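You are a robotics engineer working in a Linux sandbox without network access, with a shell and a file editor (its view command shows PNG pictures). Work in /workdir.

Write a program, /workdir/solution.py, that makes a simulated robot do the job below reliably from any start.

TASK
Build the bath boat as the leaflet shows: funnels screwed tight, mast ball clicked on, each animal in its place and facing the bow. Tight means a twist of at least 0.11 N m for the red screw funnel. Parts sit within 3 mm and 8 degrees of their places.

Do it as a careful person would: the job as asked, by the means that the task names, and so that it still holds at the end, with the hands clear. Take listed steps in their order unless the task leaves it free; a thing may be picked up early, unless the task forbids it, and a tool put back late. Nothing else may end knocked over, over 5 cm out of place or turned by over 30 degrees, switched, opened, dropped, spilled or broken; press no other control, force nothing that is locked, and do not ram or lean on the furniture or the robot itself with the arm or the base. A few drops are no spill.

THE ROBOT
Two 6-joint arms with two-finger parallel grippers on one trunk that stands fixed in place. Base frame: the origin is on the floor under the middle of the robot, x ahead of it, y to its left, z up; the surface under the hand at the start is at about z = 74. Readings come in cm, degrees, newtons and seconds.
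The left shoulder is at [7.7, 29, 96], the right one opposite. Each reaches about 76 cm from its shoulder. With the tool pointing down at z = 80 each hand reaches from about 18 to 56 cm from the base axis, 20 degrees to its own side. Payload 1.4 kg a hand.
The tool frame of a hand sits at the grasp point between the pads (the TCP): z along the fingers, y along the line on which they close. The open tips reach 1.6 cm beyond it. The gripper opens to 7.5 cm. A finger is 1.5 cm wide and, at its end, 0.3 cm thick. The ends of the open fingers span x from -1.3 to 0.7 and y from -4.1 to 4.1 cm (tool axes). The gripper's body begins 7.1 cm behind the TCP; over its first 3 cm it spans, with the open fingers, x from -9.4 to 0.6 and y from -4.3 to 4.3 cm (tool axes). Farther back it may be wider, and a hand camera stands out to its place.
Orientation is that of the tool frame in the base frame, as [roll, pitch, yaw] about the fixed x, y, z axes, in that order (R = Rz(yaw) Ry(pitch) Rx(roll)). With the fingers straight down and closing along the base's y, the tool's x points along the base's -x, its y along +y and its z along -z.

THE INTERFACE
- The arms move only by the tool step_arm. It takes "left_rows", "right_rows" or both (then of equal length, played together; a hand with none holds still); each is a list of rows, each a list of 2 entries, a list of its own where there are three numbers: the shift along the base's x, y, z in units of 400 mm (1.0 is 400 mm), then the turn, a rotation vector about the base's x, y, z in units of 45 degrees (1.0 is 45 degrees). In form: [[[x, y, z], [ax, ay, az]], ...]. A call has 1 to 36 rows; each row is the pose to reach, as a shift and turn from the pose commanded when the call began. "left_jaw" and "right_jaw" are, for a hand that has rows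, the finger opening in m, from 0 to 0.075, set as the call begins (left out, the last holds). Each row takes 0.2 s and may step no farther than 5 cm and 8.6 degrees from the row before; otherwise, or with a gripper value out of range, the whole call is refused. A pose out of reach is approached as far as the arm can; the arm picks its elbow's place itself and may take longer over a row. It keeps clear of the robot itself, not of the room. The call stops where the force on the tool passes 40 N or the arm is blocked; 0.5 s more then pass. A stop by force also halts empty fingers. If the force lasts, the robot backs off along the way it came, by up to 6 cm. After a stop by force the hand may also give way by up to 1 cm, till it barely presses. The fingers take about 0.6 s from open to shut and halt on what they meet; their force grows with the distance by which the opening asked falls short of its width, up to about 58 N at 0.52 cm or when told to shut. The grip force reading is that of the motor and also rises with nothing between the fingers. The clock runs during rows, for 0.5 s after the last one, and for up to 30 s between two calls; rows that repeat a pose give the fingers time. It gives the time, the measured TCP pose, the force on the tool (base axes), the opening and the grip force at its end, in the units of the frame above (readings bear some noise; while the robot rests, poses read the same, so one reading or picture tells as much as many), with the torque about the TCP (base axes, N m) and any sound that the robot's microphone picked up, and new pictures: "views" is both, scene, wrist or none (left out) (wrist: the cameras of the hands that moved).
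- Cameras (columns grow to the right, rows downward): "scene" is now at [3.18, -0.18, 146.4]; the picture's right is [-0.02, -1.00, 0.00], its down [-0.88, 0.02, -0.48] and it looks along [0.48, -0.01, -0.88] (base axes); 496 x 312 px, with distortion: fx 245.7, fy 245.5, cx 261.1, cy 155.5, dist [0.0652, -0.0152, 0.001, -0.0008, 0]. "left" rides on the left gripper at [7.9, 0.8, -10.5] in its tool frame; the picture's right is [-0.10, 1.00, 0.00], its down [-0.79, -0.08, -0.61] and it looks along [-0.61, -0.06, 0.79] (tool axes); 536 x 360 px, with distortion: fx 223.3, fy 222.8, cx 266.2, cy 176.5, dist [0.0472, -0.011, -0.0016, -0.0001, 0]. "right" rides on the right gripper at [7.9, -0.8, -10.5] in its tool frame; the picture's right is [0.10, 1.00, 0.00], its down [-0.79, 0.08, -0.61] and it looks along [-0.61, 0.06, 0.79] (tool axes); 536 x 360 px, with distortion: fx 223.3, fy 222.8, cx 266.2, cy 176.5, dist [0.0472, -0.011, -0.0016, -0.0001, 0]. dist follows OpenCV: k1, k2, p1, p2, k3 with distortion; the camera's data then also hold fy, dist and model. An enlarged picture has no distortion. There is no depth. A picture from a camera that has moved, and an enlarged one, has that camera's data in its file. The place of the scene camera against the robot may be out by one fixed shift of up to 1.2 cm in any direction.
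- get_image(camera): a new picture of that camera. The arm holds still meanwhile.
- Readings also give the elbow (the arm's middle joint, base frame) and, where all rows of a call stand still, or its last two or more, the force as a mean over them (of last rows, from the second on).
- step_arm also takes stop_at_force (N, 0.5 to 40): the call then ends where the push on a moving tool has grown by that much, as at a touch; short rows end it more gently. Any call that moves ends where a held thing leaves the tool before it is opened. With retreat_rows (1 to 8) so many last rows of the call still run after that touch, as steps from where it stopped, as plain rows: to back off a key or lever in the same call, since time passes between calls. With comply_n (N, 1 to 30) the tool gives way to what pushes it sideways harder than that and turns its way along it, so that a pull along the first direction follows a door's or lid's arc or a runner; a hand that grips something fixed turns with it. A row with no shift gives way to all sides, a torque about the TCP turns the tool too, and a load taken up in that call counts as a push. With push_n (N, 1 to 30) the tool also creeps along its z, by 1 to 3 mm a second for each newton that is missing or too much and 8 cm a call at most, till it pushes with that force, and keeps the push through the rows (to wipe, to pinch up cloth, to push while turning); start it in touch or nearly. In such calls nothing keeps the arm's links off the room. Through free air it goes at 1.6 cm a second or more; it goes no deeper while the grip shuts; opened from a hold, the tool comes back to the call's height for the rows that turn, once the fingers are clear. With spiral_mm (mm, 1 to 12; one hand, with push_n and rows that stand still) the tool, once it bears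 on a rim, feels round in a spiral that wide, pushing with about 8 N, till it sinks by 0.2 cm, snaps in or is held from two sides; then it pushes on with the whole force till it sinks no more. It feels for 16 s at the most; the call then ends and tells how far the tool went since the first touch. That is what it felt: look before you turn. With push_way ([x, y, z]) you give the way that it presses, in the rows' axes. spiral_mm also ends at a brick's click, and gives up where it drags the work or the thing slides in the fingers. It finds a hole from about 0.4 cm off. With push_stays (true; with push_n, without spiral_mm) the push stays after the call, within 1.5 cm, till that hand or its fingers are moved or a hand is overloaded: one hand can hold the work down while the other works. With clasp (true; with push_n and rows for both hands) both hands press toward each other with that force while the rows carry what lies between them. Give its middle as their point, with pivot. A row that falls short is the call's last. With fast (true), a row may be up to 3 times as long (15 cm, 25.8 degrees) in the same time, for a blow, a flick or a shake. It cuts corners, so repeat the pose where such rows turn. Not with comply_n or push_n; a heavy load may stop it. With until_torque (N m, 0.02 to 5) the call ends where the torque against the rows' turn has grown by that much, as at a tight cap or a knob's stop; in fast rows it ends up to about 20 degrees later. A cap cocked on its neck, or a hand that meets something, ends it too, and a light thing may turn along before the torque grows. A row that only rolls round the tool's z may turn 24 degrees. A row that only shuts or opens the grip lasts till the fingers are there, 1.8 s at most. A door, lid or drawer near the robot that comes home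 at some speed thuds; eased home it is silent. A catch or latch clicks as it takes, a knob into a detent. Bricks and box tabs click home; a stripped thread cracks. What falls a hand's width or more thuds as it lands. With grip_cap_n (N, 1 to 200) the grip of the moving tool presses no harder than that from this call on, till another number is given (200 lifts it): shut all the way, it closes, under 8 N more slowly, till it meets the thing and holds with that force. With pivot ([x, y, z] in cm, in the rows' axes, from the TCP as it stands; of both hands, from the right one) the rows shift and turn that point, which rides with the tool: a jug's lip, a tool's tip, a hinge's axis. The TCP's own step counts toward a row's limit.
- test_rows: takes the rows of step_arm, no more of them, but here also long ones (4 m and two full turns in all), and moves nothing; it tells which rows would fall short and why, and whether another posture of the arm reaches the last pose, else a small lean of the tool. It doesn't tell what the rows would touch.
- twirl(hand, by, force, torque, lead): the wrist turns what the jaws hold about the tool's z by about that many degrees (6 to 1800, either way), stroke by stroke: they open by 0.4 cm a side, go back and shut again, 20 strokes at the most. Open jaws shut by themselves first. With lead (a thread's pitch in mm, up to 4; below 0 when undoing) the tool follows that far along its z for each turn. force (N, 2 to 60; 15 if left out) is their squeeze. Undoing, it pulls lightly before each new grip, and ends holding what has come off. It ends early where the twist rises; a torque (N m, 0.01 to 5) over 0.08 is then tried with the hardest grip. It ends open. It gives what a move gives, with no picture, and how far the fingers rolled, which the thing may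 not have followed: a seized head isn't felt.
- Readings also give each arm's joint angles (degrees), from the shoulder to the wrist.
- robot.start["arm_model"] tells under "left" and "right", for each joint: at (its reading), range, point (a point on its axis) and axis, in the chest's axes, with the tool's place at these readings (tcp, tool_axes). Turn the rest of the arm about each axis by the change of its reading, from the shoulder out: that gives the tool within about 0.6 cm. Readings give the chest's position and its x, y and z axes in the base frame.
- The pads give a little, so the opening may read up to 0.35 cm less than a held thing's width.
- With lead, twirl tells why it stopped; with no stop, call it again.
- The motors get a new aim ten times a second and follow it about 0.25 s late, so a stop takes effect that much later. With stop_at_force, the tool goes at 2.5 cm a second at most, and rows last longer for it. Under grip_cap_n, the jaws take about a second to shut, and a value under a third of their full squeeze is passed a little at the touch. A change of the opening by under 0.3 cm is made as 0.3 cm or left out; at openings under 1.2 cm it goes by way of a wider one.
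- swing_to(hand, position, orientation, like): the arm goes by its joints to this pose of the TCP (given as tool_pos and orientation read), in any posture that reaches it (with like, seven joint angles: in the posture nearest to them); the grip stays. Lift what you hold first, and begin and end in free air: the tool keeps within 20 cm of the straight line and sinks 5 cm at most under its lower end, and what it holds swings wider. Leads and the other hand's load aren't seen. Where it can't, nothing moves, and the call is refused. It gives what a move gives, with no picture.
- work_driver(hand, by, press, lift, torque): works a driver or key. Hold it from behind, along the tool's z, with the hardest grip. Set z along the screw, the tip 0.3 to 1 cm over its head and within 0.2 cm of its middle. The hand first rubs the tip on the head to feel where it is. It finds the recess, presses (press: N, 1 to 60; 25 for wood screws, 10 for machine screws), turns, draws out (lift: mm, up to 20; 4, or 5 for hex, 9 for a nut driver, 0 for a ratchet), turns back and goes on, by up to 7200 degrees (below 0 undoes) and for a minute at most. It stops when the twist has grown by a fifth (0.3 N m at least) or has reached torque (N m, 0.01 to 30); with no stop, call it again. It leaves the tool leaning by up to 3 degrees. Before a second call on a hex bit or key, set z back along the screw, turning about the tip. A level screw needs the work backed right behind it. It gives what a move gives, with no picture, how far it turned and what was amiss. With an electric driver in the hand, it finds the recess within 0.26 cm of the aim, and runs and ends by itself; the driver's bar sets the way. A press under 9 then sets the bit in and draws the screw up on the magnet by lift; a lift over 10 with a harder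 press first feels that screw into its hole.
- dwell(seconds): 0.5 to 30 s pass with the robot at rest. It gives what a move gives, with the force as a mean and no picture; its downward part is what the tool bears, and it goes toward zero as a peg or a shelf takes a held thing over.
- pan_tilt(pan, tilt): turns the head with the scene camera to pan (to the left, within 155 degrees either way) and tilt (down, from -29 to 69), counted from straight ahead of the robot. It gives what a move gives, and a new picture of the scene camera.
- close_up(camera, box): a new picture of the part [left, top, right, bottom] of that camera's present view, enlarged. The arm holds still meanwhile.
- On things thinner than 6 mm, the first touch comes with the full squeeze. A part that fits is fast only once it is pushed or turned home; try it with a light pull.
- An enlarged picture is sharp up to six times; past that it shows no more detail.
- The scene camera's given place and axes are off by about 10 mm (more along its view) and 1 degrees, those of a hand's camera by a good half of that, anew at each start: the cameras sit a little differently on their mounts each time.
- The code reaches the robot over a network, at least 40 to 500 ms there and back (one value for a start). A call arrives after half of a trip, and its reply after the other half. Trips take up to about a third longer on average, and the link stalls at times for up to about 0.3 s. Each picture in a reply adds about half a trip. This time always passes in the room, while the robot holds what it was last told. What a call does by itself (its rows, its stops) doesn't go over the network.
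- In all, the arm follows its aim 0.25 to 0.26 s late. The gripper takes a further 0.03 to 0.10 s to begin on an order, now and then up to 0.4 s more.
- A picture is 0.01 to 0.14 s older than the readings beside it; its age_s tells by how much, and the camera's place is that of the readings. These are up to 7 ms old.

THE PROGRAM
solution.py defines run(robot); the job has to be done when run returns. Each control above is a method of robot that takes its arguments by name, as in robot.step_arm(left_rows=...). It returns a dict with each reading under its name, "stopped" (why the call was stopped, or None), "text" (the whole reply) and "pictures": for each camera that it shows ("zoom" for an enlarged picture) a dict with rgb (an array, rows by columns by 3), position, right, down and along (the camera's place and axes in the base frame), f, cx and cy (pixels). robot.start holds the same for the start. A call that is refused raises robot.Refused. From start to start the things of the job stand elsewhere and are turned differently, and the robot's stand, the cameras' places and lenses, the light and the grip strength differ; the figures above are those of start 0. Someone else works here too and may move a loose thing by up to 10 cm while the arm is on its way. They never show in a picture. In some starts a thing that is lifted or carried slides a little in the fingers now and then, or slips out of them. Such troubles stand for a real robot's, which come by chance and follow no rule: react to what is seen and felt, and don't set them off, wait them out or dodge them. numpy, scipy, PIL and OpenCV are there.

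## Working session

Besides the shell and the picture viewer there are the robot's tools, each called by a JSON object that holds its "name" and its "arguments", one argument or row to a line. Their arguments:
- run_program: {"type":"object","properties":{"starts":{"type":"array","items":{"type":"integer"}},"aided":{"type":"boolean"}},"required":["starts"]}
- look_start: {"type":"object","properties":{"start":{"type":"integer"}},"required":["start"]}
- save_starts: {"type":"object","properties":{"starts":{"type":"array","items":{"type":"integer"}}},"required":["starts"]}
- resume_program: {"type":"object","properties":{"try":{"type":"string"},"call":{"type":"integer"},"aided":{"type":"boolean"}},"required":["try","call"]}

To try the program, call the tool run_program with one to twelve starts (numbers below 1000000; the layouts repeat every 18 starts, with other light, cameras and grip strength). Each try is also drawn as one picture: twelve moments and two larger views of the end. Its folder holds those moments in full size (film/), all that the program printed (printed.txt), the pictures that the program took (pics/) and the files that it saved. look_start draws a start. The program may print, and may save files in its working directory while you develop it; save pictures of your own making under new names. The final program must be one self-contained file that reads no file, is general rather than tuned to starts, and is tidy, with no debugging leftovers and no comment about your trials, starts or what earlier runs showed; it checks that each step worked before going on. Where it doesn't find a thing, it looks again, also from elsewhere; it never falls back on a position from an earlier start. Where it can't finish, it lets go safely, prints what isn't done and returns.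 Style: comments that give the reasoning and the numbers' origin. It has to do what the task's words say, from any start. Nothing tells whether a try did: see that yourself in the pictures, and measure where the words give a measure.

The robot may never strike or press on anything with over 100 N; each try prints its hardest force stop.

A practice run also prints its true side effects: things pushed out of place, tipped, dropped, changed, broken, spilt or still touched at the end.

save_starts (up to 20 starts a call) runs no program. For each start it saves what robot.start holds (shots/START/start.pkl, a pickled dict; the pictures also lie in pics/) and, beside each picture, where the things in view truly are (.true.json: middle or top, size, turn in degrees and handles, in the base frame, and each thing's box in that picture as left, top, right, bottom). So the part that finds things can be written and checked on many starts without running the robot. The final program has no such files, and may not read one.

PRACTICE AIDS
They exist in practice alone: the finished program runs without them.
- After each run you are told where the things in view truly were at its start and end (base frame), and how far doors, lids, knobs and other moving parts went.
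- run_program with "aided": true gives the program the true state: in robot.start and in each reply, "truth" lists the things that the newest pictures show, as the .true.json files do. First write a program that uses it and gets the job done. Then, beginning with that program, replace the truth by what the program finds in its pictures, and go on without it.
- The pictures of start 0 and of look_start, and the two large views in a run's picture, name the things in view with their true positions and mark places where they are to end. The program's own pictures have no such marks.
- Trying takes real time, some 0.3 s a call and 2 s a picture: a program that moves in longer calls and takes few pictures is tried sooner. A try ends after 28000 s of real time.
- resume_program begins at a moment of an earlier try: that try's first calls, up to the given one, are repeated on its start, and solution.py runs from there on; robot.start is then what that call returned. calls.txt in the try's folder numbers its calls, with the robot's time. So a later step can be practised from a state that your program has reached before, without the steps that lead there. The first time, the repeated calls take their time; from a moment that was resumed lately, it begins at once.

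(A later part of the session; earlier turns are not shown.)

```bash
cd /workdir && cat src/70_handling.py && cat src/55_bench.py
```

```text
# --------------------------------------------------------------------------
# Picking and placing
# --------------------------------------------------------------------------

PITCH = 0.2          # of the funnels' thread (cm), from how far they sink with each turn
THREAD = 1.2         # and its length
TIGHT = 0.2          # N m: nearly twice what is asked, since the twist is read only roughly
ROLL_FRICTION = 0.08  # what the wrist's torque reads while it turns freely


class Handler(Seeker):
    def over(self, part, hand):
        """By how much the hand must rise for its fingertips to be level with the part's top."""
        return max(part.points()[:, 2].max() - apply(hand, (0, 0, 1.6))[2], 0) + 0.3

    def pick(self, part, seat, arms):
        """Takes the part with the arm and the grip that suit its seat."""
        kind = part.kind
        for attempt in range(4):
            cost, arm, turn, k = self.best_grip(part, seat, arms)
            if cost == np.inf:
                raise Trouble(f'the {part.name} is out of reach')
            planned = part.T @ kind.turns[turn] @ kind.approaches[k]
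            self.make_way(arm)
            self.go(arm, lifted(arm, arm.posture(planned), min(self.over(part, planned), 7) + 2.5))
            arm.set_jaws(kind.widths[k] + 2 * SPARE)
            arm.stroke(arm.modelled(arm.target))
            self.refind(arm, part)
            goal = part.T @ kind.turns[turn] @ kind.approaches[k]
            change = difference(goal, planned)
            if (length(change[:3]) < 1.5 and length(change[3:]) < 0.25 * (1 + attempt)
                    and self.pick_costs(arm, part, part.T)[turn, k] < np.inf):
                break
            arms = [arm] if self.best_grip(part, seat, [arm])[0] < cost + 2 else arms
        else:
            raise Trouble(f"the {part.name} doesn't keep still")
        q = arm.posture(goal)
        arm.stroke(arm.modelled(lifted(arm, q, self.over(part, goal) + 0.5)))
        arm.slide(arm.modelled(lifted(arm, q, 0.6)))
        arm.stroke(goal, free=False)
        miss = inverse(goal) @ arm.hand.T
        arm.settle()
        arm.set_jaws(0, 6, grip_cap_n=kind.squeeze)
        trace('grip', part, arm, cost, 'tilt', 180 - lean_of(goal), 'miss', miss[:3, 3], 'width', kind.widths[k], arm.opening,
              np.degrees(q).round())
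        if arm.opening < 0.6 * kind.widths[k] - 0.1:
            arm.set_jaws(kind.widths[k] + 2 * SPARE)
            raise Trouble(f'the fingers missed the {part.name}')
        # The pads centre the part between them and square it up; the rest of the miss stays.
        stays = pose(miss[:3, 3] * (1, 0, 1), rotation(rotation_vector(miss[:3, :3]) * (0, 1, 0)))
        part.parent, part.local, arm.held = arm.hand, inverse(kind.grips[k] @ stays), part
        arm.free_bias, arm.load_width, arm.taken_at, arm.fumbles = arm.bias.copy(), arm.opening, arm.q, 0
        arm.load_doubt, arm.load_support = grip_doubt(part, (0.15, 0.06, 0.15), (1.5, 2, 3)), 0.0
        arm.slide(arm.modelled(lifted(arm, arm.target, 3)))
        self.check_load(arm)
        return arm

    def let_go(self, arm, seat):
        """Opens just enough, and leaves straight upward."""
        part, arm.bias = arm.held, arm.free_bias
        arm.settle()
        arm.set_jaws(arm.opening + 0.2 + 2 * RELEASE)
        part.attach(seat.support)
        part.local = raised(part.local, -max(misfit(part, seat)[0][2], 0) if seat.fall else 0)
        arm.held = None
        arm.slide(arm.modelled(lifted(arm, arm.target, min(self.over(part, arm.hand.T), 7) + 1.5)))

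    def place(self, arm, seat):
        part = arm.held
        costs = self.place_costs(arm, part, seat).ravel()
        if costs.min() == np.inf:
            raise Trouble(f"the {part.name} can't be put in place as it is held")
        part.local = part.local @ inverse(part.kind.turns[costs.argmin()])   # a turn that leaves it as it is

        def goal(height, aside=(0, 0), yaw=0):
            """The hand's pose with the part that far over its seat."""
            if seat.support is None:
                return raised(seat.T, height) @ inverse(part.local)
            return seat.T @ upright(*aside, height, yaw) @ inverse(part.local)

        self.make_way(arm)
        if seat.support is not None:
            self.check_boat()
        self.go(arm, lifted(arm, arm.posture(goal(seat.entry + 1)), 2))
        arm.stroke(goal(seat.entry + 1), tip=apply(part.T, seat.point))
        if seat.support is not None or part.kind.rests:
            ends = [arm.posture(goal(0, yaw=-angle)) for angle in range(0, SWEEP * (part.name == 'funnel') + 1, 30)]
            self.post_observer(arm, part, apply(raised(seat.T, seat.entry), seat.point),
                               ends[:1] + [lifted(arm, q, max(9, seat.entry + 3)) for q in ends])
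        if seat.support is None:
            self.check_load(arm)
            arm.stroke(goal(0.7))
            arm.slide(goal(-0.3), 0.3)
        else:
            part.home = seat.local
            self.hover(arm, seat, goal)
            {'funnel': self.screw, 'ball': self.click}.get(part.name, self.insert)(arm, seat, goal)
        self.let_go(arm, seat)
        self.confirm(arm, part, seat)
        if self.observer is not None:
            self.park(self.observer)

    def hover(self, arm, seat, goal):
        """Brings the held part to rest just over its seat."""
        for attempt in range(4):
            shift, lean, turn = self.measure(arm, seat)
            if attempt and length(shift[:2]) < 0.15 and lean < 2 and abs(turn) < 2:
                break
            if self.place_costs(arm, arm.held, seat).ravel()[0] == np.inf and (lean > 6 or abs(turn) > 6):
                raise Trouble(f'the {arm.held.name} has shifted too far in the fingers')
            arm.stroke(goal(seat.entry + 0.7), tip=apply(arm.held.T, seat.point))

    def enter(self, arm, seat, goal, entered):
        """Comes down, with 2 N at most, till the part has entered. A miss leaves it resting on
        the rim, where it is measured to aim better. Gives the aim that worked."""
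        part, aside = arm.held, np.zeros(2)
        for attempt in range(12):
            # The cameras may be half a millimetre out, so later tries feel round their aim.
            probe = 0.03 * math.sqrt(max(attempt - 2, 0)) * np.array([math.cos(2.4 * attempt), math.sin(2.4 * attempt)])
            arm.stroke(goal(seat.entry - 0.6, aside + probe), free=False, tip=apply(part.T, seat.point))
            trace('try', part, attempt, *misfit(part, seat), 'entry', seat.entry, 'aside', aside, probe)
            shift = self.measure(arm, seat)[0]
            if length(shift[:2]) < 0.4 and entered(shift):
                return aside + probe
            aside -= np.clip(0.3 * (shift[:2] - probe), -0.1, 0.1)
        arm.fumbles += 1
        raise Trouble(f"the {part.name} doesn't find its place")

    def insert(self, arm, seat, goal):
        aside = self.enter(arm, seat, goal, lambda shift: shift[2] < seat.entry - 0.28)
        arm.slide(goal(seat.fall or -0.4, aside), 0.4)
        for attempt in range(4):   # one that binds on the way is drawn back a little and set straight
            trace('down', arm.held, *misfit(arm.held, seat))
            if misfit(arm.held, seat)[0][2] < seat.fall + 0.2 or self.measure(arm, seat)[0][2] < seat.fall + 0.2:
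                return
            arm.stroke(goal(seat.fall - 0.4 - 0.2 * attempt), free=False)
        raise Trouble(f"the {arm.held.name} doesn't go down")

    def click(self, arm, seat, goal):
        """Presses the ball on, harder and harder till it is heard to take."""
        self.enter(arm, seat, goal, lambda shift: shift[2] < seat.entry - 0.4 and length(shift[:2]) < 0.15)
        arm.settle()
        arm.set_jaws(0, 3, grip_cap_n=200)
        for force in range(4, 33, 4):
            reply = arm.bear([force - 2, force, force])
            trace('press', force, arm.force, *misfit(arm.held, seat), np.degrees(arm.q - arm.target).round(1))
            heard = 'snap' in reply['text'] or 'click' in reply['text']
            if heard:
                break
        arm.bear(np.linspace(force, 0, 5))
        if self.measure(arm, seat)[0][2] > 0.12 and not heard:
            raise Trouble("the ball doesn't click on")

    def screw(self, arm, seat, goal):
        """Runs the funnel down in half turns of the hand, then tightens it."""
        part, height = arm.held, THREAD
        self.enter(arm, seat, goal, lambda shift: length(shift[:2]) < 0.08)

        def turn(angles, **options):
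            arm.follow([arm.posture(goal(height + PITCH * angle / 360, yaw=angle)) for angle in angles], **options)

        for stroke in range(24):
            yaw, seated = yaw_of(arm.hand.T), False
            try:   # slowly near the end, where the stop comes a quarter of a second late
                turn(np.linspace(0, -SWEEP, 24 if height > 0.3 else 46)[1:], force=1.5, until_torque=0.06)
            except Stopped:
                seated = True
            angle = wrapped(yaw_of(arm.hand.T) - yaw + 90) - 90
            grip = part.local
            part.parent, part.local = seat.support, raised(seat.local, height + PITCH * angle / 360)
            support = self.locate(arm, part, spread((0.03, 0.03, 0.06), (0.5, 0.5, 0.01)))
            height, part.parent, part.local = misfit(part, seat)[0][2], arm.hand, grip
            trace('turn', angle, 'twist', arm.twist, 'height', height)
            arm.settle()
            arm.set_jaws(arm.load_width + 2 * SPARE)
            turn(np.linspace(angle, 0, 24))
            arm.stroke(goal(height))
            arm.settle()
            arm.set_jaws(0, 6, grip_cap_n=40 if seated else 12)
            # The boat would turn along at 0.13 N m; 10 N from above hold it for three times that.
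            if seated and height < 0.25:
                arm.bear([3, 6, 10])
                twists = [0]
                for angle in range(-3, -90, -3):
                    turn([angle + 1.5, angle], force=10)
                    twists.append(arm.twist - ROLL_FRICTION)
                    trace('tighten', angle, arm.twist, arm.force, np.degrees(arm.q - arm.target).round(1))
                    if min(twists[-2:]) > TIGHT:
                        arm.settle()
                        arm.bear([6, 3, 0])
                        return
                raise Trouble("the funnel doesn't get tight")
        raise Trouble("the funnel doesn't go down")
# --------------------------------------------------------------------------
# The workplace: arms, cameras and parts, and how they are measured against each other
# --------------------------------------------------------------------------

PLAY = np.radians([0.12, 0.08, 0.08, 0.12, 0.15, 0.15])   # of each joint, left over after calibration


class Bench:
    def __init__(self, robot):
        self.robot = robot
        self.arms = [Arm(robot, 'left'), Arm(robot, 'right')]
        for arm in self.arms:
            arm.eye = Eye(robot, arm.side, arm.camera, robot.start['pictures'][arm.side])
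        self.kinds = all_kinds()
        self.parts = [Part(name, self.kinds[name]) for name in list(self.kinds) + ['funnel', 'buoy']]
        self.hull, self.deck = self.parts[:2]
        self.walls = np.zeros((0, 8), np.float32)
        self.head = self.first_seen = None
        self.boat_moved = False
        self.observer = None   # the free arm, while its camera watches the other at work
        self.random = np.random.default_rng(0)   # for sampling poses; a second attempt gets new ones
        self.front = None   # the table reaches at least this near, since parts stood there

    def other(self, arm):
        return self.arms[arm is self.arms[0]]

    def arm_things(self):
        return [thing for arm in self.arms for thing in [arm.hand, arm.forearm] + arm.fingers]

    def scenery(self):
        return self.arm_things() + [part for part in self.parts if part.known]

    def columns(self, arm, without=(), other_arm=True, berth=BERTH):
        """Everything that is in this arm's way."""
        parts = [part for part in self.parts if part.known and part is not arm.held and part not in without]
        return np.vstack([ROBOT_COLUMNS, self.walls] + [part_columns(part) for part in parts]
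                         + ([arm_columns(self.other(arm), [self.other(arm).q], berth)] if other_arm else []))

    def room(self, arm, columns):
        return clearance(*arm_spheres(arm, arm.target[None], arm.opening, arm.held), columns)[0]

    def go(self, arm, q, wanted=2.5):
        if np.abs(q - arm.target).max() < 1e-3:
            return
        for berth in (BERTH, 0):   # arms that are close already can't keep the full berth
            room, corners = route(arm, q, self.columns(arm, berth=berth), wanted)
            if room > 0.4:
                self.observer = None
                return arm.travel(corners, 2.2 if arm.held else 3.2)
        raise Trouble(f'the {arm.side} arm has no clear way')

    def park(self, arm):
        """Beside the table's near corner, where the arm hides nothing."""
        other = self.other(arm)
        if self.room(arm, arm_columns(other, [other.q])) < 1.5:   # first straight away from the other arm
            self.go(arm, arm.target + (0.15 * arm.sign, 0, 0, 0, 0, 0))
        self.go(arm, arm.linkage.backward(hand_pose((22, 46 * arm.sign, 98), 45 * arm.sign, 15)))

    def hand_doubt(self, arm, scale=1.0):
        J = arm.jacobian(arm.q) * PLAY
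        return scale ** 2 * (J @ J.T + spread(0.03, 0.05))

    def survey(self):
        """Look over the table with the head's camera for all parts whose places aren't known."""
        self.walls = survey(self.head, self.parts, self.arm_things()).walls(self.scenery())

    # ---- calibration ----

    def set_up(self):
        """The hands are centimetres from where they are read, and the cameras sit askew. All of
        that is measured first, with the deck and the hull as landmarks."""
        for arm in self.arms:
            self.park(arm)
        data = self.robot.pan_tilt(pan=0, tilt=55)['pictures']['scene']
        self.head = Eye(self.robot, 'scene', Frame(camera_pose(data)), data)
        self.survey()
        if not (self.hull.known and self.deck.known):
            raise Trouble("the hull or the deck isn't to be seen")
        self.first_seen = [self.deck.local, self.hull.local]
        sightings = []
        for arm in self.arms:
            for number, q in enumerate(self.viewpoints(arm)):
                self.go(arm, q, 4)
                arm.stroke(arm.modelled(q))
                if number == 0:
                    self.find_mount(arm)
                sightings += self.sight_landmarks(arm, first=not any(s[0] is arm for s in sightings))
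                self.adjust(sightings)
            self.park(arm)
        if min(sum(s[0] is arm for s in sightings) for arm in self.arms) < 3:
            raise Trouble("a hand's camera didn't recognise the deck")
        self.align_head()
        self.survey()
        self.front = min(part.points()[:, 0].min() for part in self.parts if part.known and not part.kind.grey)

    def viewpoints(self, arm, count=7):
        """Postures, as unlike as may be, with the deck or the hull in the part of the picture
        that the fingers leave free."""
        random, columns = self.random, self.columns(arm)
        found = []
        for number in range(1500):
            landmark = self.deck if number % 3 else self.hull
            camera = hand_pose((0, 0, 0), arm.sign * random.uniform(-140, 50), random.uniform(-5, 45)) \
                @ pose(R=about('x', random.uniform(-15, 15))) @ arm.nominal_mount
            sight = camera[:3, :3] @ unit(np.array([0, -0.27, 1]))
            camera[:3, 3] = apply(landmark.T, landmark.kind.middle) - sight * random.uniform(22, 30)
            q = arm.linkage.backward(camera @ inverse(arm.nominal_mount))
            if arm.linkage.margin(q) > 6 and q[2] > 0.45 and sight[2] < -0.7:
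                found.append((q, landmark is self.deck))
        q = np.array([entry[0] for entry in found])
        middles, radii = arm_spheres(arm, q, 7.5)
        clear = (clearance(middles, radii, columns, 6) > 5) & (over_table(middles, radii) > 9)
        of_deck = np.array([entry[1] for entry in found])[clear]
        q = q[clear]
        weights = np.array([2, 2, 1.5, 0.7, 0.7, 0.5])
        chosen = [q[of_deck][np.argmin(np.abs(q[of_deck] - np.median(q[of_deck], 0)) @ weights)]]
        while len(chosen) < count:
            chosen.append(q[np.argmax(np.min([np.linalg.norm((q - c) * weights, axis=1) for c in chosen], 0))])
        return chosen[:1] + sorted(chosen[1:], key=lambda posture: posture[5])

    def find_mount(self, arm):
        """Where the camera sits on the hand, from the outlines of the hand's own fingers."""
        views = []
        for opening in (2.0, 7.5):
            arm.set_jaws(opening, 5)
            fingers = [Frame(finger.local, shape=finger.shape) for finger in arm.fingers]
            views.append((arm.eye.whole(), arm.eye.zoom([apply(arm.hand.T, (-1, y, 0)) for y in (-5, 5)]), fingers))
        body = Frame(np.eye(4), shape=arm.hand.shape)
        mount = Frame(arm.nominal_mount)
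        for whole, close, _ in views:
            whole.frame = close.frame = mount
        best = None
        for start in (0, -0.6, 0.6):   # along the fingers the fit has false minima
            mount.local = shifted(arm.nominal_mount, (0, 0, start))
            Fit({mount: spread(0.6, 0.01)}, [(view[:1], view[2], [body]) for view in views], (1.3, 1, 0.7, 0.45, 0.3))
            fit = Fit({mount: spread(0.3, 0.3)}, [(view[:2], view[2], [body]) for view in views], (0.2, 0.1, 0.05))
            support = np.mean([fit.support(finger)[0] for view in views for finger in view[2]])
            trace('mount', arm, fit, mount, support)
            if best is None or support > best[0]:
                best = support, mount.local
        arm.camera.local = best[1]

    def sight_landmarks(self, arm, first):
        """The deck's and the hull's poses in the hand's axes, with their doubts."""
        picture, scenery, landmarks = arm.eye.whole(), self.scenery(), [self.deck, self.hull]
        if first:
            truth = self.deck.local
            results = seek(picture, self.deck, scenery, 6, range(-12, 13, 3), 0.25)
            if not results:
                return []
            arm.hand.local = truth @ inverse(results[0][1]) @ arm.hand.local
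            Fit({arm.hand: spread(1, 4)}, [([picture], landmarks[:1], scenery)], (2.6, 1.8, 1.1, 0.7))
        else:
            Fit({arm.hand: self.hand_doubt(arm, 4)}, [([picture], landmarks, scenery)], (1.6, 0.9))
        seen = []
        for landmark in landmarks:
            probe, others = Frame(landmark.T, shape=landmark.shape), [it for it in scenery if it is not landmark]
            fit = Fit({probe: spread(1, 3)}, [([picture], [probe], others)], (0.9, 0.45, 0.2), 400)
            support, count = fit.support(probe)
            trace('landmark', arm, fit, landmark, support, count)
            if support > 0.55 and count > 120:
                seen.append((landmark, inverse(arm.hand.T) @ probe.T, fit.doubt(probe) * 2 + spread(0.01, 0.03)))
        return [(arm, arm.q, seen)] if seen else []

    def adjust(self, sightings):
        """Least squares for both arms' errors and the places of the two landmarks."""
        landmarks, flat, m = [self.deck, self.hull], [0, 1, 5], len(Arm.ERROR_SPREAD)
        prior = np.concatenate([Arm.ERROR_SPREAD] * 2 + [(1.2, 1.2, 0.015)] * 2)
        for _ in range(4):
            now = np.concatenate([arm.errors - Arm.USUAL_ERRORS for arm in self.arms]
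                                 + [difference(a.local, b)[flat] for a, b in zip(landmarks, self.first_seen)])
            H, g, misses = np.diag(prior ** -2.0), -now / prior ** 2, []
            for arm, q, seen in sightings:
                hand, n = arm.modelled(q), 6 * len(seen)
                r, J, C = np.zeros(n), np.zeros((n, len(prior))), np.zeros((n, n))
                columns = m * self.arms.index(arm) + np.arange(m)
                for k, (landmark, relative, doubt) in enumerate(seen):
                    rows, T = slice(6 * k, 6 * k + 6), hand @ relative
                    r[rows], C[rows, rows] = difference(landmark.T, T), doubt
                    J[rows, columns] = arm.error_jacobian(q, T[:3, 3])
                    J[rows, 2 * m + 3 * landmarks.index(landmark) + np.arange(3)] = -np.eye(6)[:, flat]
                play = J[:, columns[:6]] * PLAY
                W = np.linalg.inv(C + play @ play.T)
                misses.append(r @ W @ r / n)
                W /= 1 + misses[-1] / 4   # a bad sighting counts less
                H, g = H + J.T @ W @ J, g + J.T @ W @ r
            step = np.linalg.solve(H, g)
            for arm, change in zip(self.arms, step[:2 * m].reshape(2, m)):
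                arm.errors = arm.errors + change
            for landmark, change in zip(landmarks, step[2 * m:].reshape(2, 3)):
                landmark.local = nudged(landmark.local, np.eye(6)[:, flat] @ change)
        for arm in self.arms:
            arm.update_frames()
        trace('adjust', self, misses)

    def align_head(self):
        """Fit the head's camera to the landmarks, and put the other parts where it then sees them."""
        camera, landmarks = self.head.frame, [self.deck, self.hull]
        loose = [part for part in self.parts if part.known and part not in landmarks]
        pixels = [self.head.lens.project(part.T[:3, 3]) for part in loose]
        before = camera.local
        camera.local = self.deck.local @ inverse(self.first_seen[0]) @ camera.local
        picture = self.head.zoom(np.vstack([part.points() for part in landmarks]), 2)
        fit = Fit({camera: spread(1, 1)}, [([picture], landmarks, self.scenery())], (1.4, 0.7, 0.3, 0.2), 500)
        for part, pixel in zip(loose, pixels):
            part.local = pose(self.head.lens.on_plane(pixel, TABLE), part.local[:3, :3])
        trace('head', self, fit, before)
```

```bash
cd /workdir && cat src/42_eyes.py && cat src/60_planner.py
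```

```text
class Eye:
    """One of the three cameras; frame is where it truly is."""

    def __init__(self, robot, name, frame, data):
        self.robot, self.name, self.frame = robot, name, frame
        self.balance = colour_balance(data['rgb'])
        self.lens = Picture(data, frame, self.balance)
        self.k1, self.k2 = data['dist'][:2] if data.get('dist') is not None else (0, 0)

    def whole(self):
        return Picture(self.robot.get_image(camera=self.name)['pictures'][self.name], self.frame, self.balance)

    def zoom(self, points, margin=0.5):
        """An enlarged picture of the points and of margin (cm) around them."""
        lens = self.lens
        X = apply(inverse(self.frame.T), points)
        ideal = np.clip(lens.pixels(X) - lens.centre, -1.5 * lens.f, 1.5 * lens.f)
        r2 = np.sum(ideal ** 2, 1, keepdims=True) / lens.f ** 2
        pixels = np.clip(lens.centre + ideal * (1 + self.k1 * r2 + self.k2 * r2 ** 2), 0, lens.size)
        pad = margin * lens.f / max(np.median(X[:, 2]), 5)
        low, high = pixels.min(0) - pad, pixels.max(0) + pad
        size = lens.size * np.clip(((high - low) / lens.size).max(), 1 / 6, 1)   # sharp up to six times
        corner = np.clip((low + high - size) / 2, 0, lens.size - size)
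        box = [round(float(v), 1) for v in (*corner, *(corner + size))]
        return Picture(self.robot.close_up(camera=self.name, box=box)['pictures']['zoom'], self.frame, self.balance)


class Part(Frame):
    """A part of the boat. known: its place has been seen. done: it sits on the boat."""

    def __init__(self, name, kind):
        super().__init__(np.eye(4), shape=kind.shape)
        self.name, self.kind, self.known, self.done = name, kind, False, False
        self.home = None   # its seat on its support
        self.share = 0.0   # how well the head last saw its colours where it stands

    def attach(self, parent):
        self.local, self.parent = self.T if parent is None else inverse(parent.T) @ self.T, parent

    def points(self):
        return apply(self.T, self.kind.points)


def on_table(shift, turn):
    """The doubt of something that stands flat on the table."""
    return spread((shift, shift, 0.01), (0.05, 0.05, turn))


def colour_share(picture, thing, others):
    """How much of what should be seen of the thing has its colours and stands out from the ground."""
    outline = picture.project(apply(thing.T, thing.shape.vertices))
    axes = np.linspace(np.maximum(outline.min(0) - 4, 0), np.minimum(outline.max(0) + 4, picture.size - 1), 28).T
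    grid = np.stack(np.meshgrid(*axes), -1).reshape(-1, 2)
    index, depth, paint, owner = cast(picture, [thing] + [other for other in others if other is not thing], grid)
    paints = nearest_paint(len(grid), index, depth, np.where(owner == 0, paint, PAINT['any']))
    ground = paints == PAINT['table']
    seen = ~ground & (paints != PAINT['any'])
    if seen.sum() < 8:
        return 0.0
    features = colour_features(picture.colours(grid[None])[0])
    match = paint_match(features[seen], paints[seen])
    if ground.sum() > 8:
        match *= np.clip(np.linalg.norm(features[seen] - np.median(features[ground], 0), axis=1) / 0.15, 0, 1)
    return float(match.mean())


def standing(T):
    return lean_of(T) < 20


def recognise(picture, part, others, radius, turn=180, camera_doubts=None, starts=None):
    """Seeks a loose part within radius (cm) and turn (degrees) of where it is thought to be, or
    of each of the starts. Leaves it at the best place and gives that place's merit, 0 to 1."""
    kind = part.kind
    step = 5 if kind.radius > 10 else 10 if kind.radius > 2.7 else 20
    best, results, tried = (0.0, {part: part.local}), [], []
    for part.local in starts or [part.local]:
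        half = min(turn, kind.symmetry / 2 if standing(part.T) else 180)
        yaws = np.arange(-half, half + 1, step) if half > ROUND / 2 else [0]
        results += seek(picture, part, others, radius, yaws, max(0.12, kind.radius / 35))
    for score, T in sorted(results, key=lambda result: -result[0]):
        if len(tried) == (8 if starts else 3) or tried and score < 0.75 * tried[0][0]:
            break
        if all(length(difference(T @ same, other)[3:]) > math.radians(2 * step) for _, other in tried for same in kind.turns):
            tried.append((score, T))
            part.local, reach = T, max(0.25, kind.radius / 18)
            doubt = on_table(1, 0.01 if kind.symmetry == ROUND else 10)
            if not standing(T):
                doubt = about_point(spread((1, 1, 0.1), (6, 6, 10)), -T[:3, :3] @ kind.middle)
            doubts = {part: doubt, **(camera_doubts or {})}
            fit = Fit(doubts, [([picture], [part], others)], (reach, reach / 2.5), 90)
            support, count = fit.support(part)
            merit = support * min(1, count / 30) * math.sqrt(colour_share(picture, part, others))
            merit *= 1 if standing(T) else 0.9   # some look the same either way up
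            best = max(best, (merit, {frame: frame.local for frame in doubts}), key=lambda entry: entry[0])
            fit.undo()
    for frame, local in best[1].items():
        frame.local = local
    return best[0]


def square_up(picture, part, others):
    """From above, only the faint edges of its square peg tell how an animal's body is turned.
    They stand out from the grain once the steps are summed along each edge."""
    start, shape, scores = part.local, part.shape, {}
    straight = shape.sharp & (np.linalg.norm(np.diff(shape.vertices[shape.edges], axis=1)[:, 0], axis=1) > 0.6)
    shifts = np.stack(np.meshgrid(*[np.arange(-4, 5)] * 2), -1).reshape(-1, 1, 2)
    for yaw in range(-45, 45, 3):
        part.local = start @ upright(0, 0, 0, yaw)
        outline = Outline(picture, part, [part] + [other for other in others if other is not part])
        members = outline.edge[:, None] == np.flatnonzero(straight)
        a, b = [np.log(picture.colours(outline.found + shifts + side * outline.normal).sum(-1) + 24) for side in (1.5, -1.5)]
        counts = members.sum(0)
        scores[yaw] = (np.tanh(np.abs((a - b) @ members) / (counts + 3) / 0.15) @ counts).max() / (counts.sum() + 40)
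    part.local = start @ upright(0, 0, 0, max(scores, key=scores.get))


def visible(lens, camera, points, things):
    """Which of the points a camera would see from that pose."""
    picture, X = copy.copy(lens), apply(inverse(camera), points)
    picture.frame = Frame(camera)
    index, depth, _, _ = cast(picture, things, picture.pixels(X))
    inside = ((picture.pixels(X) > 0) & (picture.pixels(X) < picture.size)).all(1)
    return inside & ~np.isin(np.arange(len(X)), index[depth < X[index, 2] - 0.3])


class Plan:
    """The table from straight above, put together from pictures; rows run along x."""

    CELL, NEAR, FAR, SIDE = 0.25, 16, 88, 64

    def __init__(self, pictures):
        self.picture = pictures[0]
        x, y = np.meshgrid(np.arange(self.NEAR, self.FAR, self.CELL), np.arange(-self.SIDE, self.SIDE, self.CELL),
                           indexing='ij')
        self.points = np.stack([x, y, np.full(x.shape, TABLE + 1)], -1)
        self.rgb, self.seen = np.zeros(x.shape + (3,), np.float32), np.zeros(x.shape, bool)
        for picture in pictures:
            pixels = picture.project(self.points)
            inside = ((pixels > 1) & (pixels < picture.size - 2)).all(-1)
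            self.rgb[inside] = picture.colours(pixels)[inside]
            self.seen |= inside
        self.table = np.median(self.rgb[self.seen], 0)
        self.features = colour_features(self.rgb)
        change = self.features - colour_features(self.table)
        self.lightness, self.chroma = change[..., 0], np.hypot(change[..., 1], change[..., 2])

    def disc(self, radius):
        return cv2.getStructuringElement(cv2.MORPH_ELLIPSE, (2 * int(radius / self.CELL) + 1,) * 2)

    def cover(self, things):
        """The cells that these things hide, or that no picture shows."""
        mask = np.zeros(self.seen.shape, np.uint8)
        for thing in things:
            pixels = self.picture.project(apply(thing.T, thing.shape.vertices))
            cells = (self.picture.on_plane(pixels, TABLE + 1)[:, 1::-1] - (-self.SIDE, self.NEAR)) / self.CELL
            cv2.fillConvexPoly(mask, cv2.convexHull(np.clip(cells, -5000, 5000).astype(np.int32)), 1)
        return (cv2.dilate(mask, self.disc(0.5)) > 0) | ~self.seen

    def closed(self, mask, radius):
        return cv2.morphologyEx(mask.astype(np.uint8), cv2.MORPH_CLOSE, self.disc(radius))

    def foreign(self, things):
        """Cells that are plainly not table; darker ones may be shadows."""
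        return self.closed(((self.lightness > 0.13) | (self.chroma > 0.08)) & ~self.cover(things), 1)

    def beyond(self, things):
        """The leaflet and the floor: foreign patches far wider than any loose part."""
        return cv2.morphologyEx(self.foreign(things), cv2.MORPH_OPEN, self.disc(7))

    def patches(self, mask, least):
        """Middles and inner radii of the patches whose inner radius is at least that (cm)."""
        depth = cv2.GaussianBlur(cv2.distanceTransform(mask, cv2.DIST_L2, 5) * self.CELL, (0, 0), 4 * least)
        peaks = np.argwhere((depth > least) & (depth == cv2.dilate(depth, self.disc(1))))
        found = []
        for cell in sorted(map(tuple, peaks), key=lambda cell: -depth[cell]):
            if all(length(self.points[cell] - point) > 1.3 * size + 1 for point, size in found):
                found.append((self.points[cell], depth[cell]))
        return found

    def spots(self, things, kinds):
        """For each patch that none of the things explains, the kinds whose size and colours it has."""
        free = ~self.cover(things)
        coloured = (self.chroma > 0.11) & free
        if min(kind.radius for kind in kinds) > 10:
            searches = [(self.closed(coloured, 1.3), 2.5, kinds)]
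        else:
            free &= self.beyond(things) == 0
            plain = np.where(free & ~coloured, self.lightness, 0)
            ground = cv2.medianBlur((plain * 200 + 128).clip(0, 255).astype(np.uint8), 55) / 200 - 0.64
            pale = free & ~coloured & (plain > ground + 0.075) & (ground < 0.08)
            searches = [(self.closed(coloured & free, 0.8), 0.33, [kind for kind in kinds if not kind.grey]),
                        (self.closed(pale, 0.8), 0.5, [kind for kind in kinds if kind.grey])]
        for mask, least, sought in searches:
            for spot, size in self.patches(mask, least):
                near = self.features[np.linalg.norm(self.points - spot, axis=-1) < max(size, 0.8)]
                yield spot, [kind for kind in sought if 0.3 * kind.girth < size < 1.6 * kind.girth + 0.4 and np.mean(
                    np.max([paint_match(near, paint) for paint in kind.paints], 0) > 0.4) > 0.3]

    def walls(self, things):
        """The leaflet as a row of upright blocks, 30 cm high; floor beside the table is none."""
        mask = self.foreign(things) & cv2.dilate(self.beyond(things), self.disc(5))
        blocks = []
        for first in range(0, mask.shape[1], 12):
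            rows = np.flatnonzero(mask[:, first:first + 12].sum(1) > 3)
            if len(rows) and self.points[rows[0], first, 0] > 45:
                x, y = self.points[rows[0], first, :2]
                blocks.append((x + 10, y + 1.5, 1, 0, TABLE + 30, 10.5, 1.5, 0))
        return np.array(blocks, np.float32).reshape(-1, 8)


def survey(eye, parts, scenery):
    """Finds the parts whose places aren't known, the two large ones first. Gives the plan."""
    plan = Plan([eye.zoom([(x, y, TABLE) for x in (Plan.NEAR, Plan.FAR) for y in (-2 * side, side * Plan.SIDE)])
                 for side in (1, -1)])
    for large in (True, False):
        wanted = [part for part in parts if not part.known and (part.kind.radius > 10) == large]
        others = scenery + [part for part in parts if part.known]
        candidates = []
        sample = {part.kind: part for part in wanted}
        for spot, kinds in plan.spots(others, list(sample)) if wanted else []:
            picture = eye.zoom([spot], 22 if large else 11) if kinds else None
            for kind in kinds:
                part = sample[kind]
                at = picture.on_plane(picture.project(spot), TABLE + kind.bulk)
                part.parent, part.local = None, upright(at[0], at[1], TABLE)
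                merit = recognise(picture, part, others, 1.5 + kind.radius / 3)
                candidates.append((merit, part.name, part.local, colour_share(picture, part, others)))
        taken = []
        for merit, name, T, share in sorted(candidates, key=lambda candidate: -candidate[0]):
            part = next((part for part in wanted if part.name == name and not part.known), None)
            if part and merit > 0.4 and all(length(T[:3, 3] - other.T[:3, 3]) > other.kind.girth + 1 for other in taken):
                part.local, part.known, part.share = T, True, share
                taken.append(part)
        trace('survey', candidates, parts, plan)
    return plan
# --------------------------------------------------------------------------
# Choosing the arm and the grip
# --------------------------------------------------------------------------

SPARE = 0.7     # room (cm) beside each finger on the way to a part
RELEASE = 0.45  # and when it is let go
SWEEP = 180     # degrees of one screwing stroke


class Seat:
    """Where a part goes: a pose on its support (None: the table), and the height over that
    pose at which it first meets what it goes into or over, with its point (in its own axes) that does. It is let go when it has fall (cm) still to go."""

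    def __init__(self, support, local, entry=0.0, point=(0, 0, 0), fall=0.0):
        self.support, self.local, self.entry, self.fall = support, local, entry, fall
        self.point = np.array(point, float)

    @property
    def T(self):
        return self.local if self.support is None else self.support.T @ self.local


def drop_bad_grips(kind):
    """Keeps the grips in which the open hand doesn't touch the part itself, nor the table if
    the part always stands. A hand that is only a little too low is raised."""
    lowest = (hand_middles(kind.grips, kind.widths)[..., 2] - HAND[:, 3]).min(1)
    for poses in (kind.approaches, kind.grips):
        poses[:, 2, 3] += np.where(lowest > -0.2, np.clip(0.08 - lowest, 0, None), 0)
    middles = hand_middles(kind.approaches, kind.widths + 2 * RELEASE)
    good = (clearance(middles, HAND[:, 3], part_columns(Part('', kind))) > 0) & ((lowest > -0.2) | bool(kind.rests))
    for name in ('approaches', 'grips', 'widths', 'costs'):
        setattr(kind, name, getattr(kind, name)[good])


def posture_costs(arm, poses, openings, columns, rise, least=0.2):
    """What speaks against each hand pose (inf: it can't be taken). The hand must also get
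    to rise (cm) above it, and keep the least distance from everything."""
    q, above = arm.postures(poses), poses.copy()
    above[..., 2, 3] += rise
    above = arm.postures(above)
    margin, slant = np.minimum(arm.linkage.margin(q), arm.linkage.margin(above)), slant_of(poses)
    costs, good = np.full(margin.shape, np.inf), (margin > 5 * least) & (slant < 68 - 10 * least)
    if good.any():
        middles, radii = arm_spheres(arm, q[good], np.broadcast_to(openings, good.shape)[good])
        room, height = clearance(middles, radii, columns, 1.5), over_table(middles, radii)
        sight = np.linspace(arm.camera.local[:3, 3], (0, 0, 0), 10)[1:-2] @ poses[good, :3, :3].transpose(0, 2, 1)
        view = clearance((sight + poses[good, None, :3, 3]).astype(np.float32), np.zeros(7, np.float32), columns, 0.8)
        # A slanting hand is imprecise, as are a nearly straight elbow and a wrist bent far to the side.
        costs[good] = (np.where((room < least) | (height < least - 0.4), np.inf, 2.5 * (1.5 - room) ** 2)
                       + 20 * np.maximum(0, 0.07 - height) + np.maximum(0, 1 - margin[good] / 8) + 3 * (0.8 - view)
                       + (slant[good] / 42) ** 2 + np.maximum(0, 35 - np.degrees(above[good, 2])) / 8
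                       + q[good, 4] ** 2 + 0.1 * q[good, 5] ** 2)
    return costs


class Planner(Bench):
    def __init__(self, robot):
        super().__init__(robot)
        for kind in self.kinds.values():
            drop_bad_grips(kind)

    def free_arms(self):
        return [arm for arm in self.arms if arm.held is None]

    def holder(self, part):
        return next((arm for arm in self.arms if arm.held is part), None)

    def obstacles(self, arm, part):
        """The other arm counts only while it holds something else; otherwise it can make way."""
        return self.columns(arm, [part], self.other(arm).held not in (None, part))

    def pick_costs(self, arm, part, T):
        """A table of costs: the turns that leave the part as it is, by its grips."""
        kind = part.kind
        return kind.costs + posture_costs(arm, T @ kind.turns[:, None] @ kind.approaches,
                                          np.minimum(kind.widths + 2 * SPARE, 7.5), self.obstacles(arm, part), 0)

    def place_costs(self, arm, part, seat, anew=False):
        """The same for letting go. A part that is held has just the one grip, unless it is taken anew."""
        kind = part.kind
        grips, widths, least = kind.grips, kind.widths, 0.2
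        if part is arm.held and not anew:   # the grip is never quite as planned
            grips, widths, least = inverse(part.local)[None], arm.opening + 0.2, 0.0
        costs = posture_costs(arm, raised(seat.T, seat.fall) @ kind.turns[:, None] @ grips, np.minimum(widths + 2 * RELEASE, 7.5),
                              self.obstacles(arm, part), seat.entry + 1 - seat.fall, least)
        if seat.support is None:
            return costs
        if part.name == 'funnel':   # from there the hand has to turn clockwise
            costs = np.mean([np.roll(costs, k, 0) for k in range(SWEEP // ROUND + 1)], 0)
        # A slanting hand sees the seat edge on, and its wrist gives way when it has to press.
        harmless, scale = (10, 4) if part.name == 'ball' else (20, 8)
        return costs + (np.maximum(slant_of(grips) - harmless, 0) / scale) ** 2

    def best_grip(self, part, seat, arms):
        """Cost, arm, and the numbers of the turn and of the grip that suit both ends."""
        options = []
        for arm in arms:
            costs = self.pick_costs(arm, part, part.T) + (self.place_costs(arm, part, seat).min(0) if seat else 0)
            options.append((costs.min(), arm, *np.unravel_index(costs.argmin(), costs.shape)))
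        return min(options, key=lambda option: option[0])

    def free_places(self, part, xs, ys, yaws, without=(), rest=np.eye(4)):
        """Poses on the table where the part could be put, and its distances from the others."""
        poses = np.array([upright(x, y, TABLE, yaw) for x in xs for y in ys for yaw in yaws]) @ rest
        points = part.kind.points[apply(rest, part.kind.points)[:, 2] < 6]
        points = (points @ poses[:, :3, :3].transpose(0, 2, 1) + poses[:, None, :3, 3]).astype(np.float32)
        columns = self.columns(self.arms[0], [part, *without], False)
        room = clearance(points, np.zeros(points.shape[1], np.float32), columns, 5)
        overhang = np.maximum(self.front - points[:, :, 0].min(1), 0)
        good = (room > 1) & (overhang <= part.kind.radius / 6)
        return poses[good], room[good]

    def stopover(self, part, seat):
        """Where to put a part down and take it anew if no one grip suits both ends, and the cost."""
        kind, holder = part.kind, self.holder(part)
        arms = self.free_arms() + ([holder] if holder else [])
        first = {holder: 0} if holder else {arm: self.pick_costs(arm, part, part.T).min(0) for arm in arms}

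        def search(poses, room, last):
            best = (np.inf, None)
            for tried, k in enumerate(np.argsort(self.random.uniform(0, 2, len(poses)) - room)[:600]):
                stop = Seat(None, poses[k])
                cost = min((costs + self.place_costs(arm, part, stop)).min() for arm, costs in first.items())
                cost += 0.1 * (5 - room[k]) ** 2
                if cost < best[0]:
                    cost += min((costs + self.pick_costs(arm, part, stop.T)).min() for arm, costs in last.items())
                    best = min(best, (cost, stop), key=lambda option: option[0])
                if tried > 60 and best[0] < 4 + tried / 30:
                    break
            return best

        xs, ys = np.arange(self.front, 57, 2.5), np.arange(-42, 43, 3.0)
        best = search(*self.free_places(part, xs, ys, [0] if kind.symmetry == ROUND else range(0, kind.symmetry, 15)),
                      {arm: self.place_costs(arm, part, seat, anew=True).min(0) for arm in arms})
        if best[1] is None and kind.rests and (slant_of(inverse(part.local)) > 56 if holder else not standing(part.T)):
            # It can't be stood up as it lies, so it is first laid down in a handier way.
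            places = [self.free_places(part, xs[::2], ys[::2], range(0, 360, 30), rest=rest) for rest in kind.rests]
            best = search(*map(np.concatenate, zip(*places)),
                          {arm: np.where(slant_of(kind.grips) < 52, 3, np.inf) for arm in arms})
        return best

    def viewpoint(self, arm, target, elevations, groups, columns, taken=np.zeros(3)):
        """A posture in which the hand's camera looks down at the target by that many degrees and
        sees most of each group of points. taken: another camera's line of sight, to be crossed."""
        bearing, elevation, distance, aside, ahead = self.random.uniform(
            (0, elevations[0], 20, -40, 0), (360, elevations[1], 38, 40, 30), (3000, 5)).T
        sights = (turns(2, np.radians(bearing)) @ turns(1, np.radians(elevation)))[:, :, 0]
        poses = np.array([hand_pose(*row) for row in zip(target - distance[:, None] * sights, bearing + aside,
                                                         90 - elevation - ahead)]) @ pose(-arm.camera.local[:3, 3])
        cameras, q = poses @ arm.camera.local, arm.postures(poses)
        # Only the top third of the picture is free of the hand's own fingers.
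        u, v = (arm.eye.lens.pixels(np.einsum('nij,ni->nj', cameras[:, :3, :3], sights)) / arm.eye.lens.size).T
        usable = np.flatnonzero((np.abs(u - 0.5) < 0.33) & (np.abs(v - 0.22) < 0.1) & (arm.linkage.margin(q) > 5)
                                & (q[:, 2] < math.radians(125)))
        if len(usable):
            middles, radii = arm_spheres(arm, q[usable], arm.opening)
            usable = usable[(clearance(middles, radii, columns, 4) > 3.5) & (over_table(middles, radii) > 6)][:70]
        things = [thing for thing in self.scenery() if arm.hand not in thing.lineage() and thing is not arm.forearm]
        points = np.vstack(groups)
        weights = [1 / (4 + np.sum((group - target) ** 2, 1)) for group in groups]
        weights = block_diag(*[weight / weight.sum() for weight in weights])
        costs = {k: distance[k] / 25 + (sights[k] @ taken) ** 2 + 0.1 * q[k, 4] ** 2
                 - 4 * np.sqrt(weights @ visible(arm.eye.lens, cameras[k], points, things)).sum() for k in usable}
        for k in sorted(costs, key=costs.get)[:8]:
            if route(arm, q[k], self.columns(arm, other_arm=self.other(arm).held is not None))[0] > 1.5:
                return costs[k], q[k]
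        return np.inf, None

    def building_site(self):
        """Where the deck lay, or close by: broadside on, with the stern to the left, and near
        enough for the hands to come down straight on the mast's top and on the far socket."""
        x, y = self.first_seen[0][:2, 3]
        poses, room = self.free_places(self.hull, x + np.arange(-6, 12), y + np.arange(-12, 13, 1.5),
                                       (-102, -96, -90, -84, -78), [self.deck])
        if not len(poses):
            raise Trouble('there is no room to build the boat')
        costs = (0.3 * np.abs(poses[:, 0, 3] - 34) + 0.12 * np.abs(poses[:, 1, 3] + 3) + 2 * np.abs(poses[:, 0, 0])
                 + 0.35 * np.maximum(3.5 - room, 0) ** 2)
        return Seat(None, poses[costs.argmin()])

    def seat(self, part):
        hull, deck = self.hull, self.deck
        placed = {other.name: other for other in self.parts if other.done}
        second = part.name in placed
        animal, _, piece = part.name.partition(' ')
        if piece == 'body':
            return Seat(deck, upright(*SOCKETS[animal], DECK_TOP - SOCKET_DEPTH), SOCKET_DEPTH)
        if piece == 'head':
            body = placed[animal + ' body']
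            return Seat(body, pose((0, 0, body.kind.height - PEG)), PEG)
        if part.name == 'mast':
            return Seat(deck, pose((MAST_X, 0, DECK_TOP - SOCKET_DEPTH)), SOCKET_DEPTH)
        if part.name in ('buoy', 'pennant', 'ball'):
            z = {'buoy': 1.6 + 1.2 * second, 'pennant': 8.5, 'ball': 11.65}[part.name]
            return Seat(placed['mast'], pose((0, 0, z)), 12.7 - z)
        if part.name == 'ballast':
            return Seat(hull, pose((1.5, 0, 0.45)), 0.8, fall=0.25)
        if part.name == 'wheel':
            return Seat(hull, pose((-16.8, 0, 1.06)), 1.72, (0, 0, 2.11), 0.8)
        x, z = {'deck': (0, 4.5), 'cabin': (-7.5, 4.5 + DECK_TOP), 'roof': (-7.5, 8.5 + DECK_TOP),
                'funnel': (POSTS[not second], 9.5 + DECK_TOP)}[part.name]
        return Seat(hull, pose((x, 0, z)), 12.3 - z, (-7.5 if part is deck else 0, 0, 0))
```

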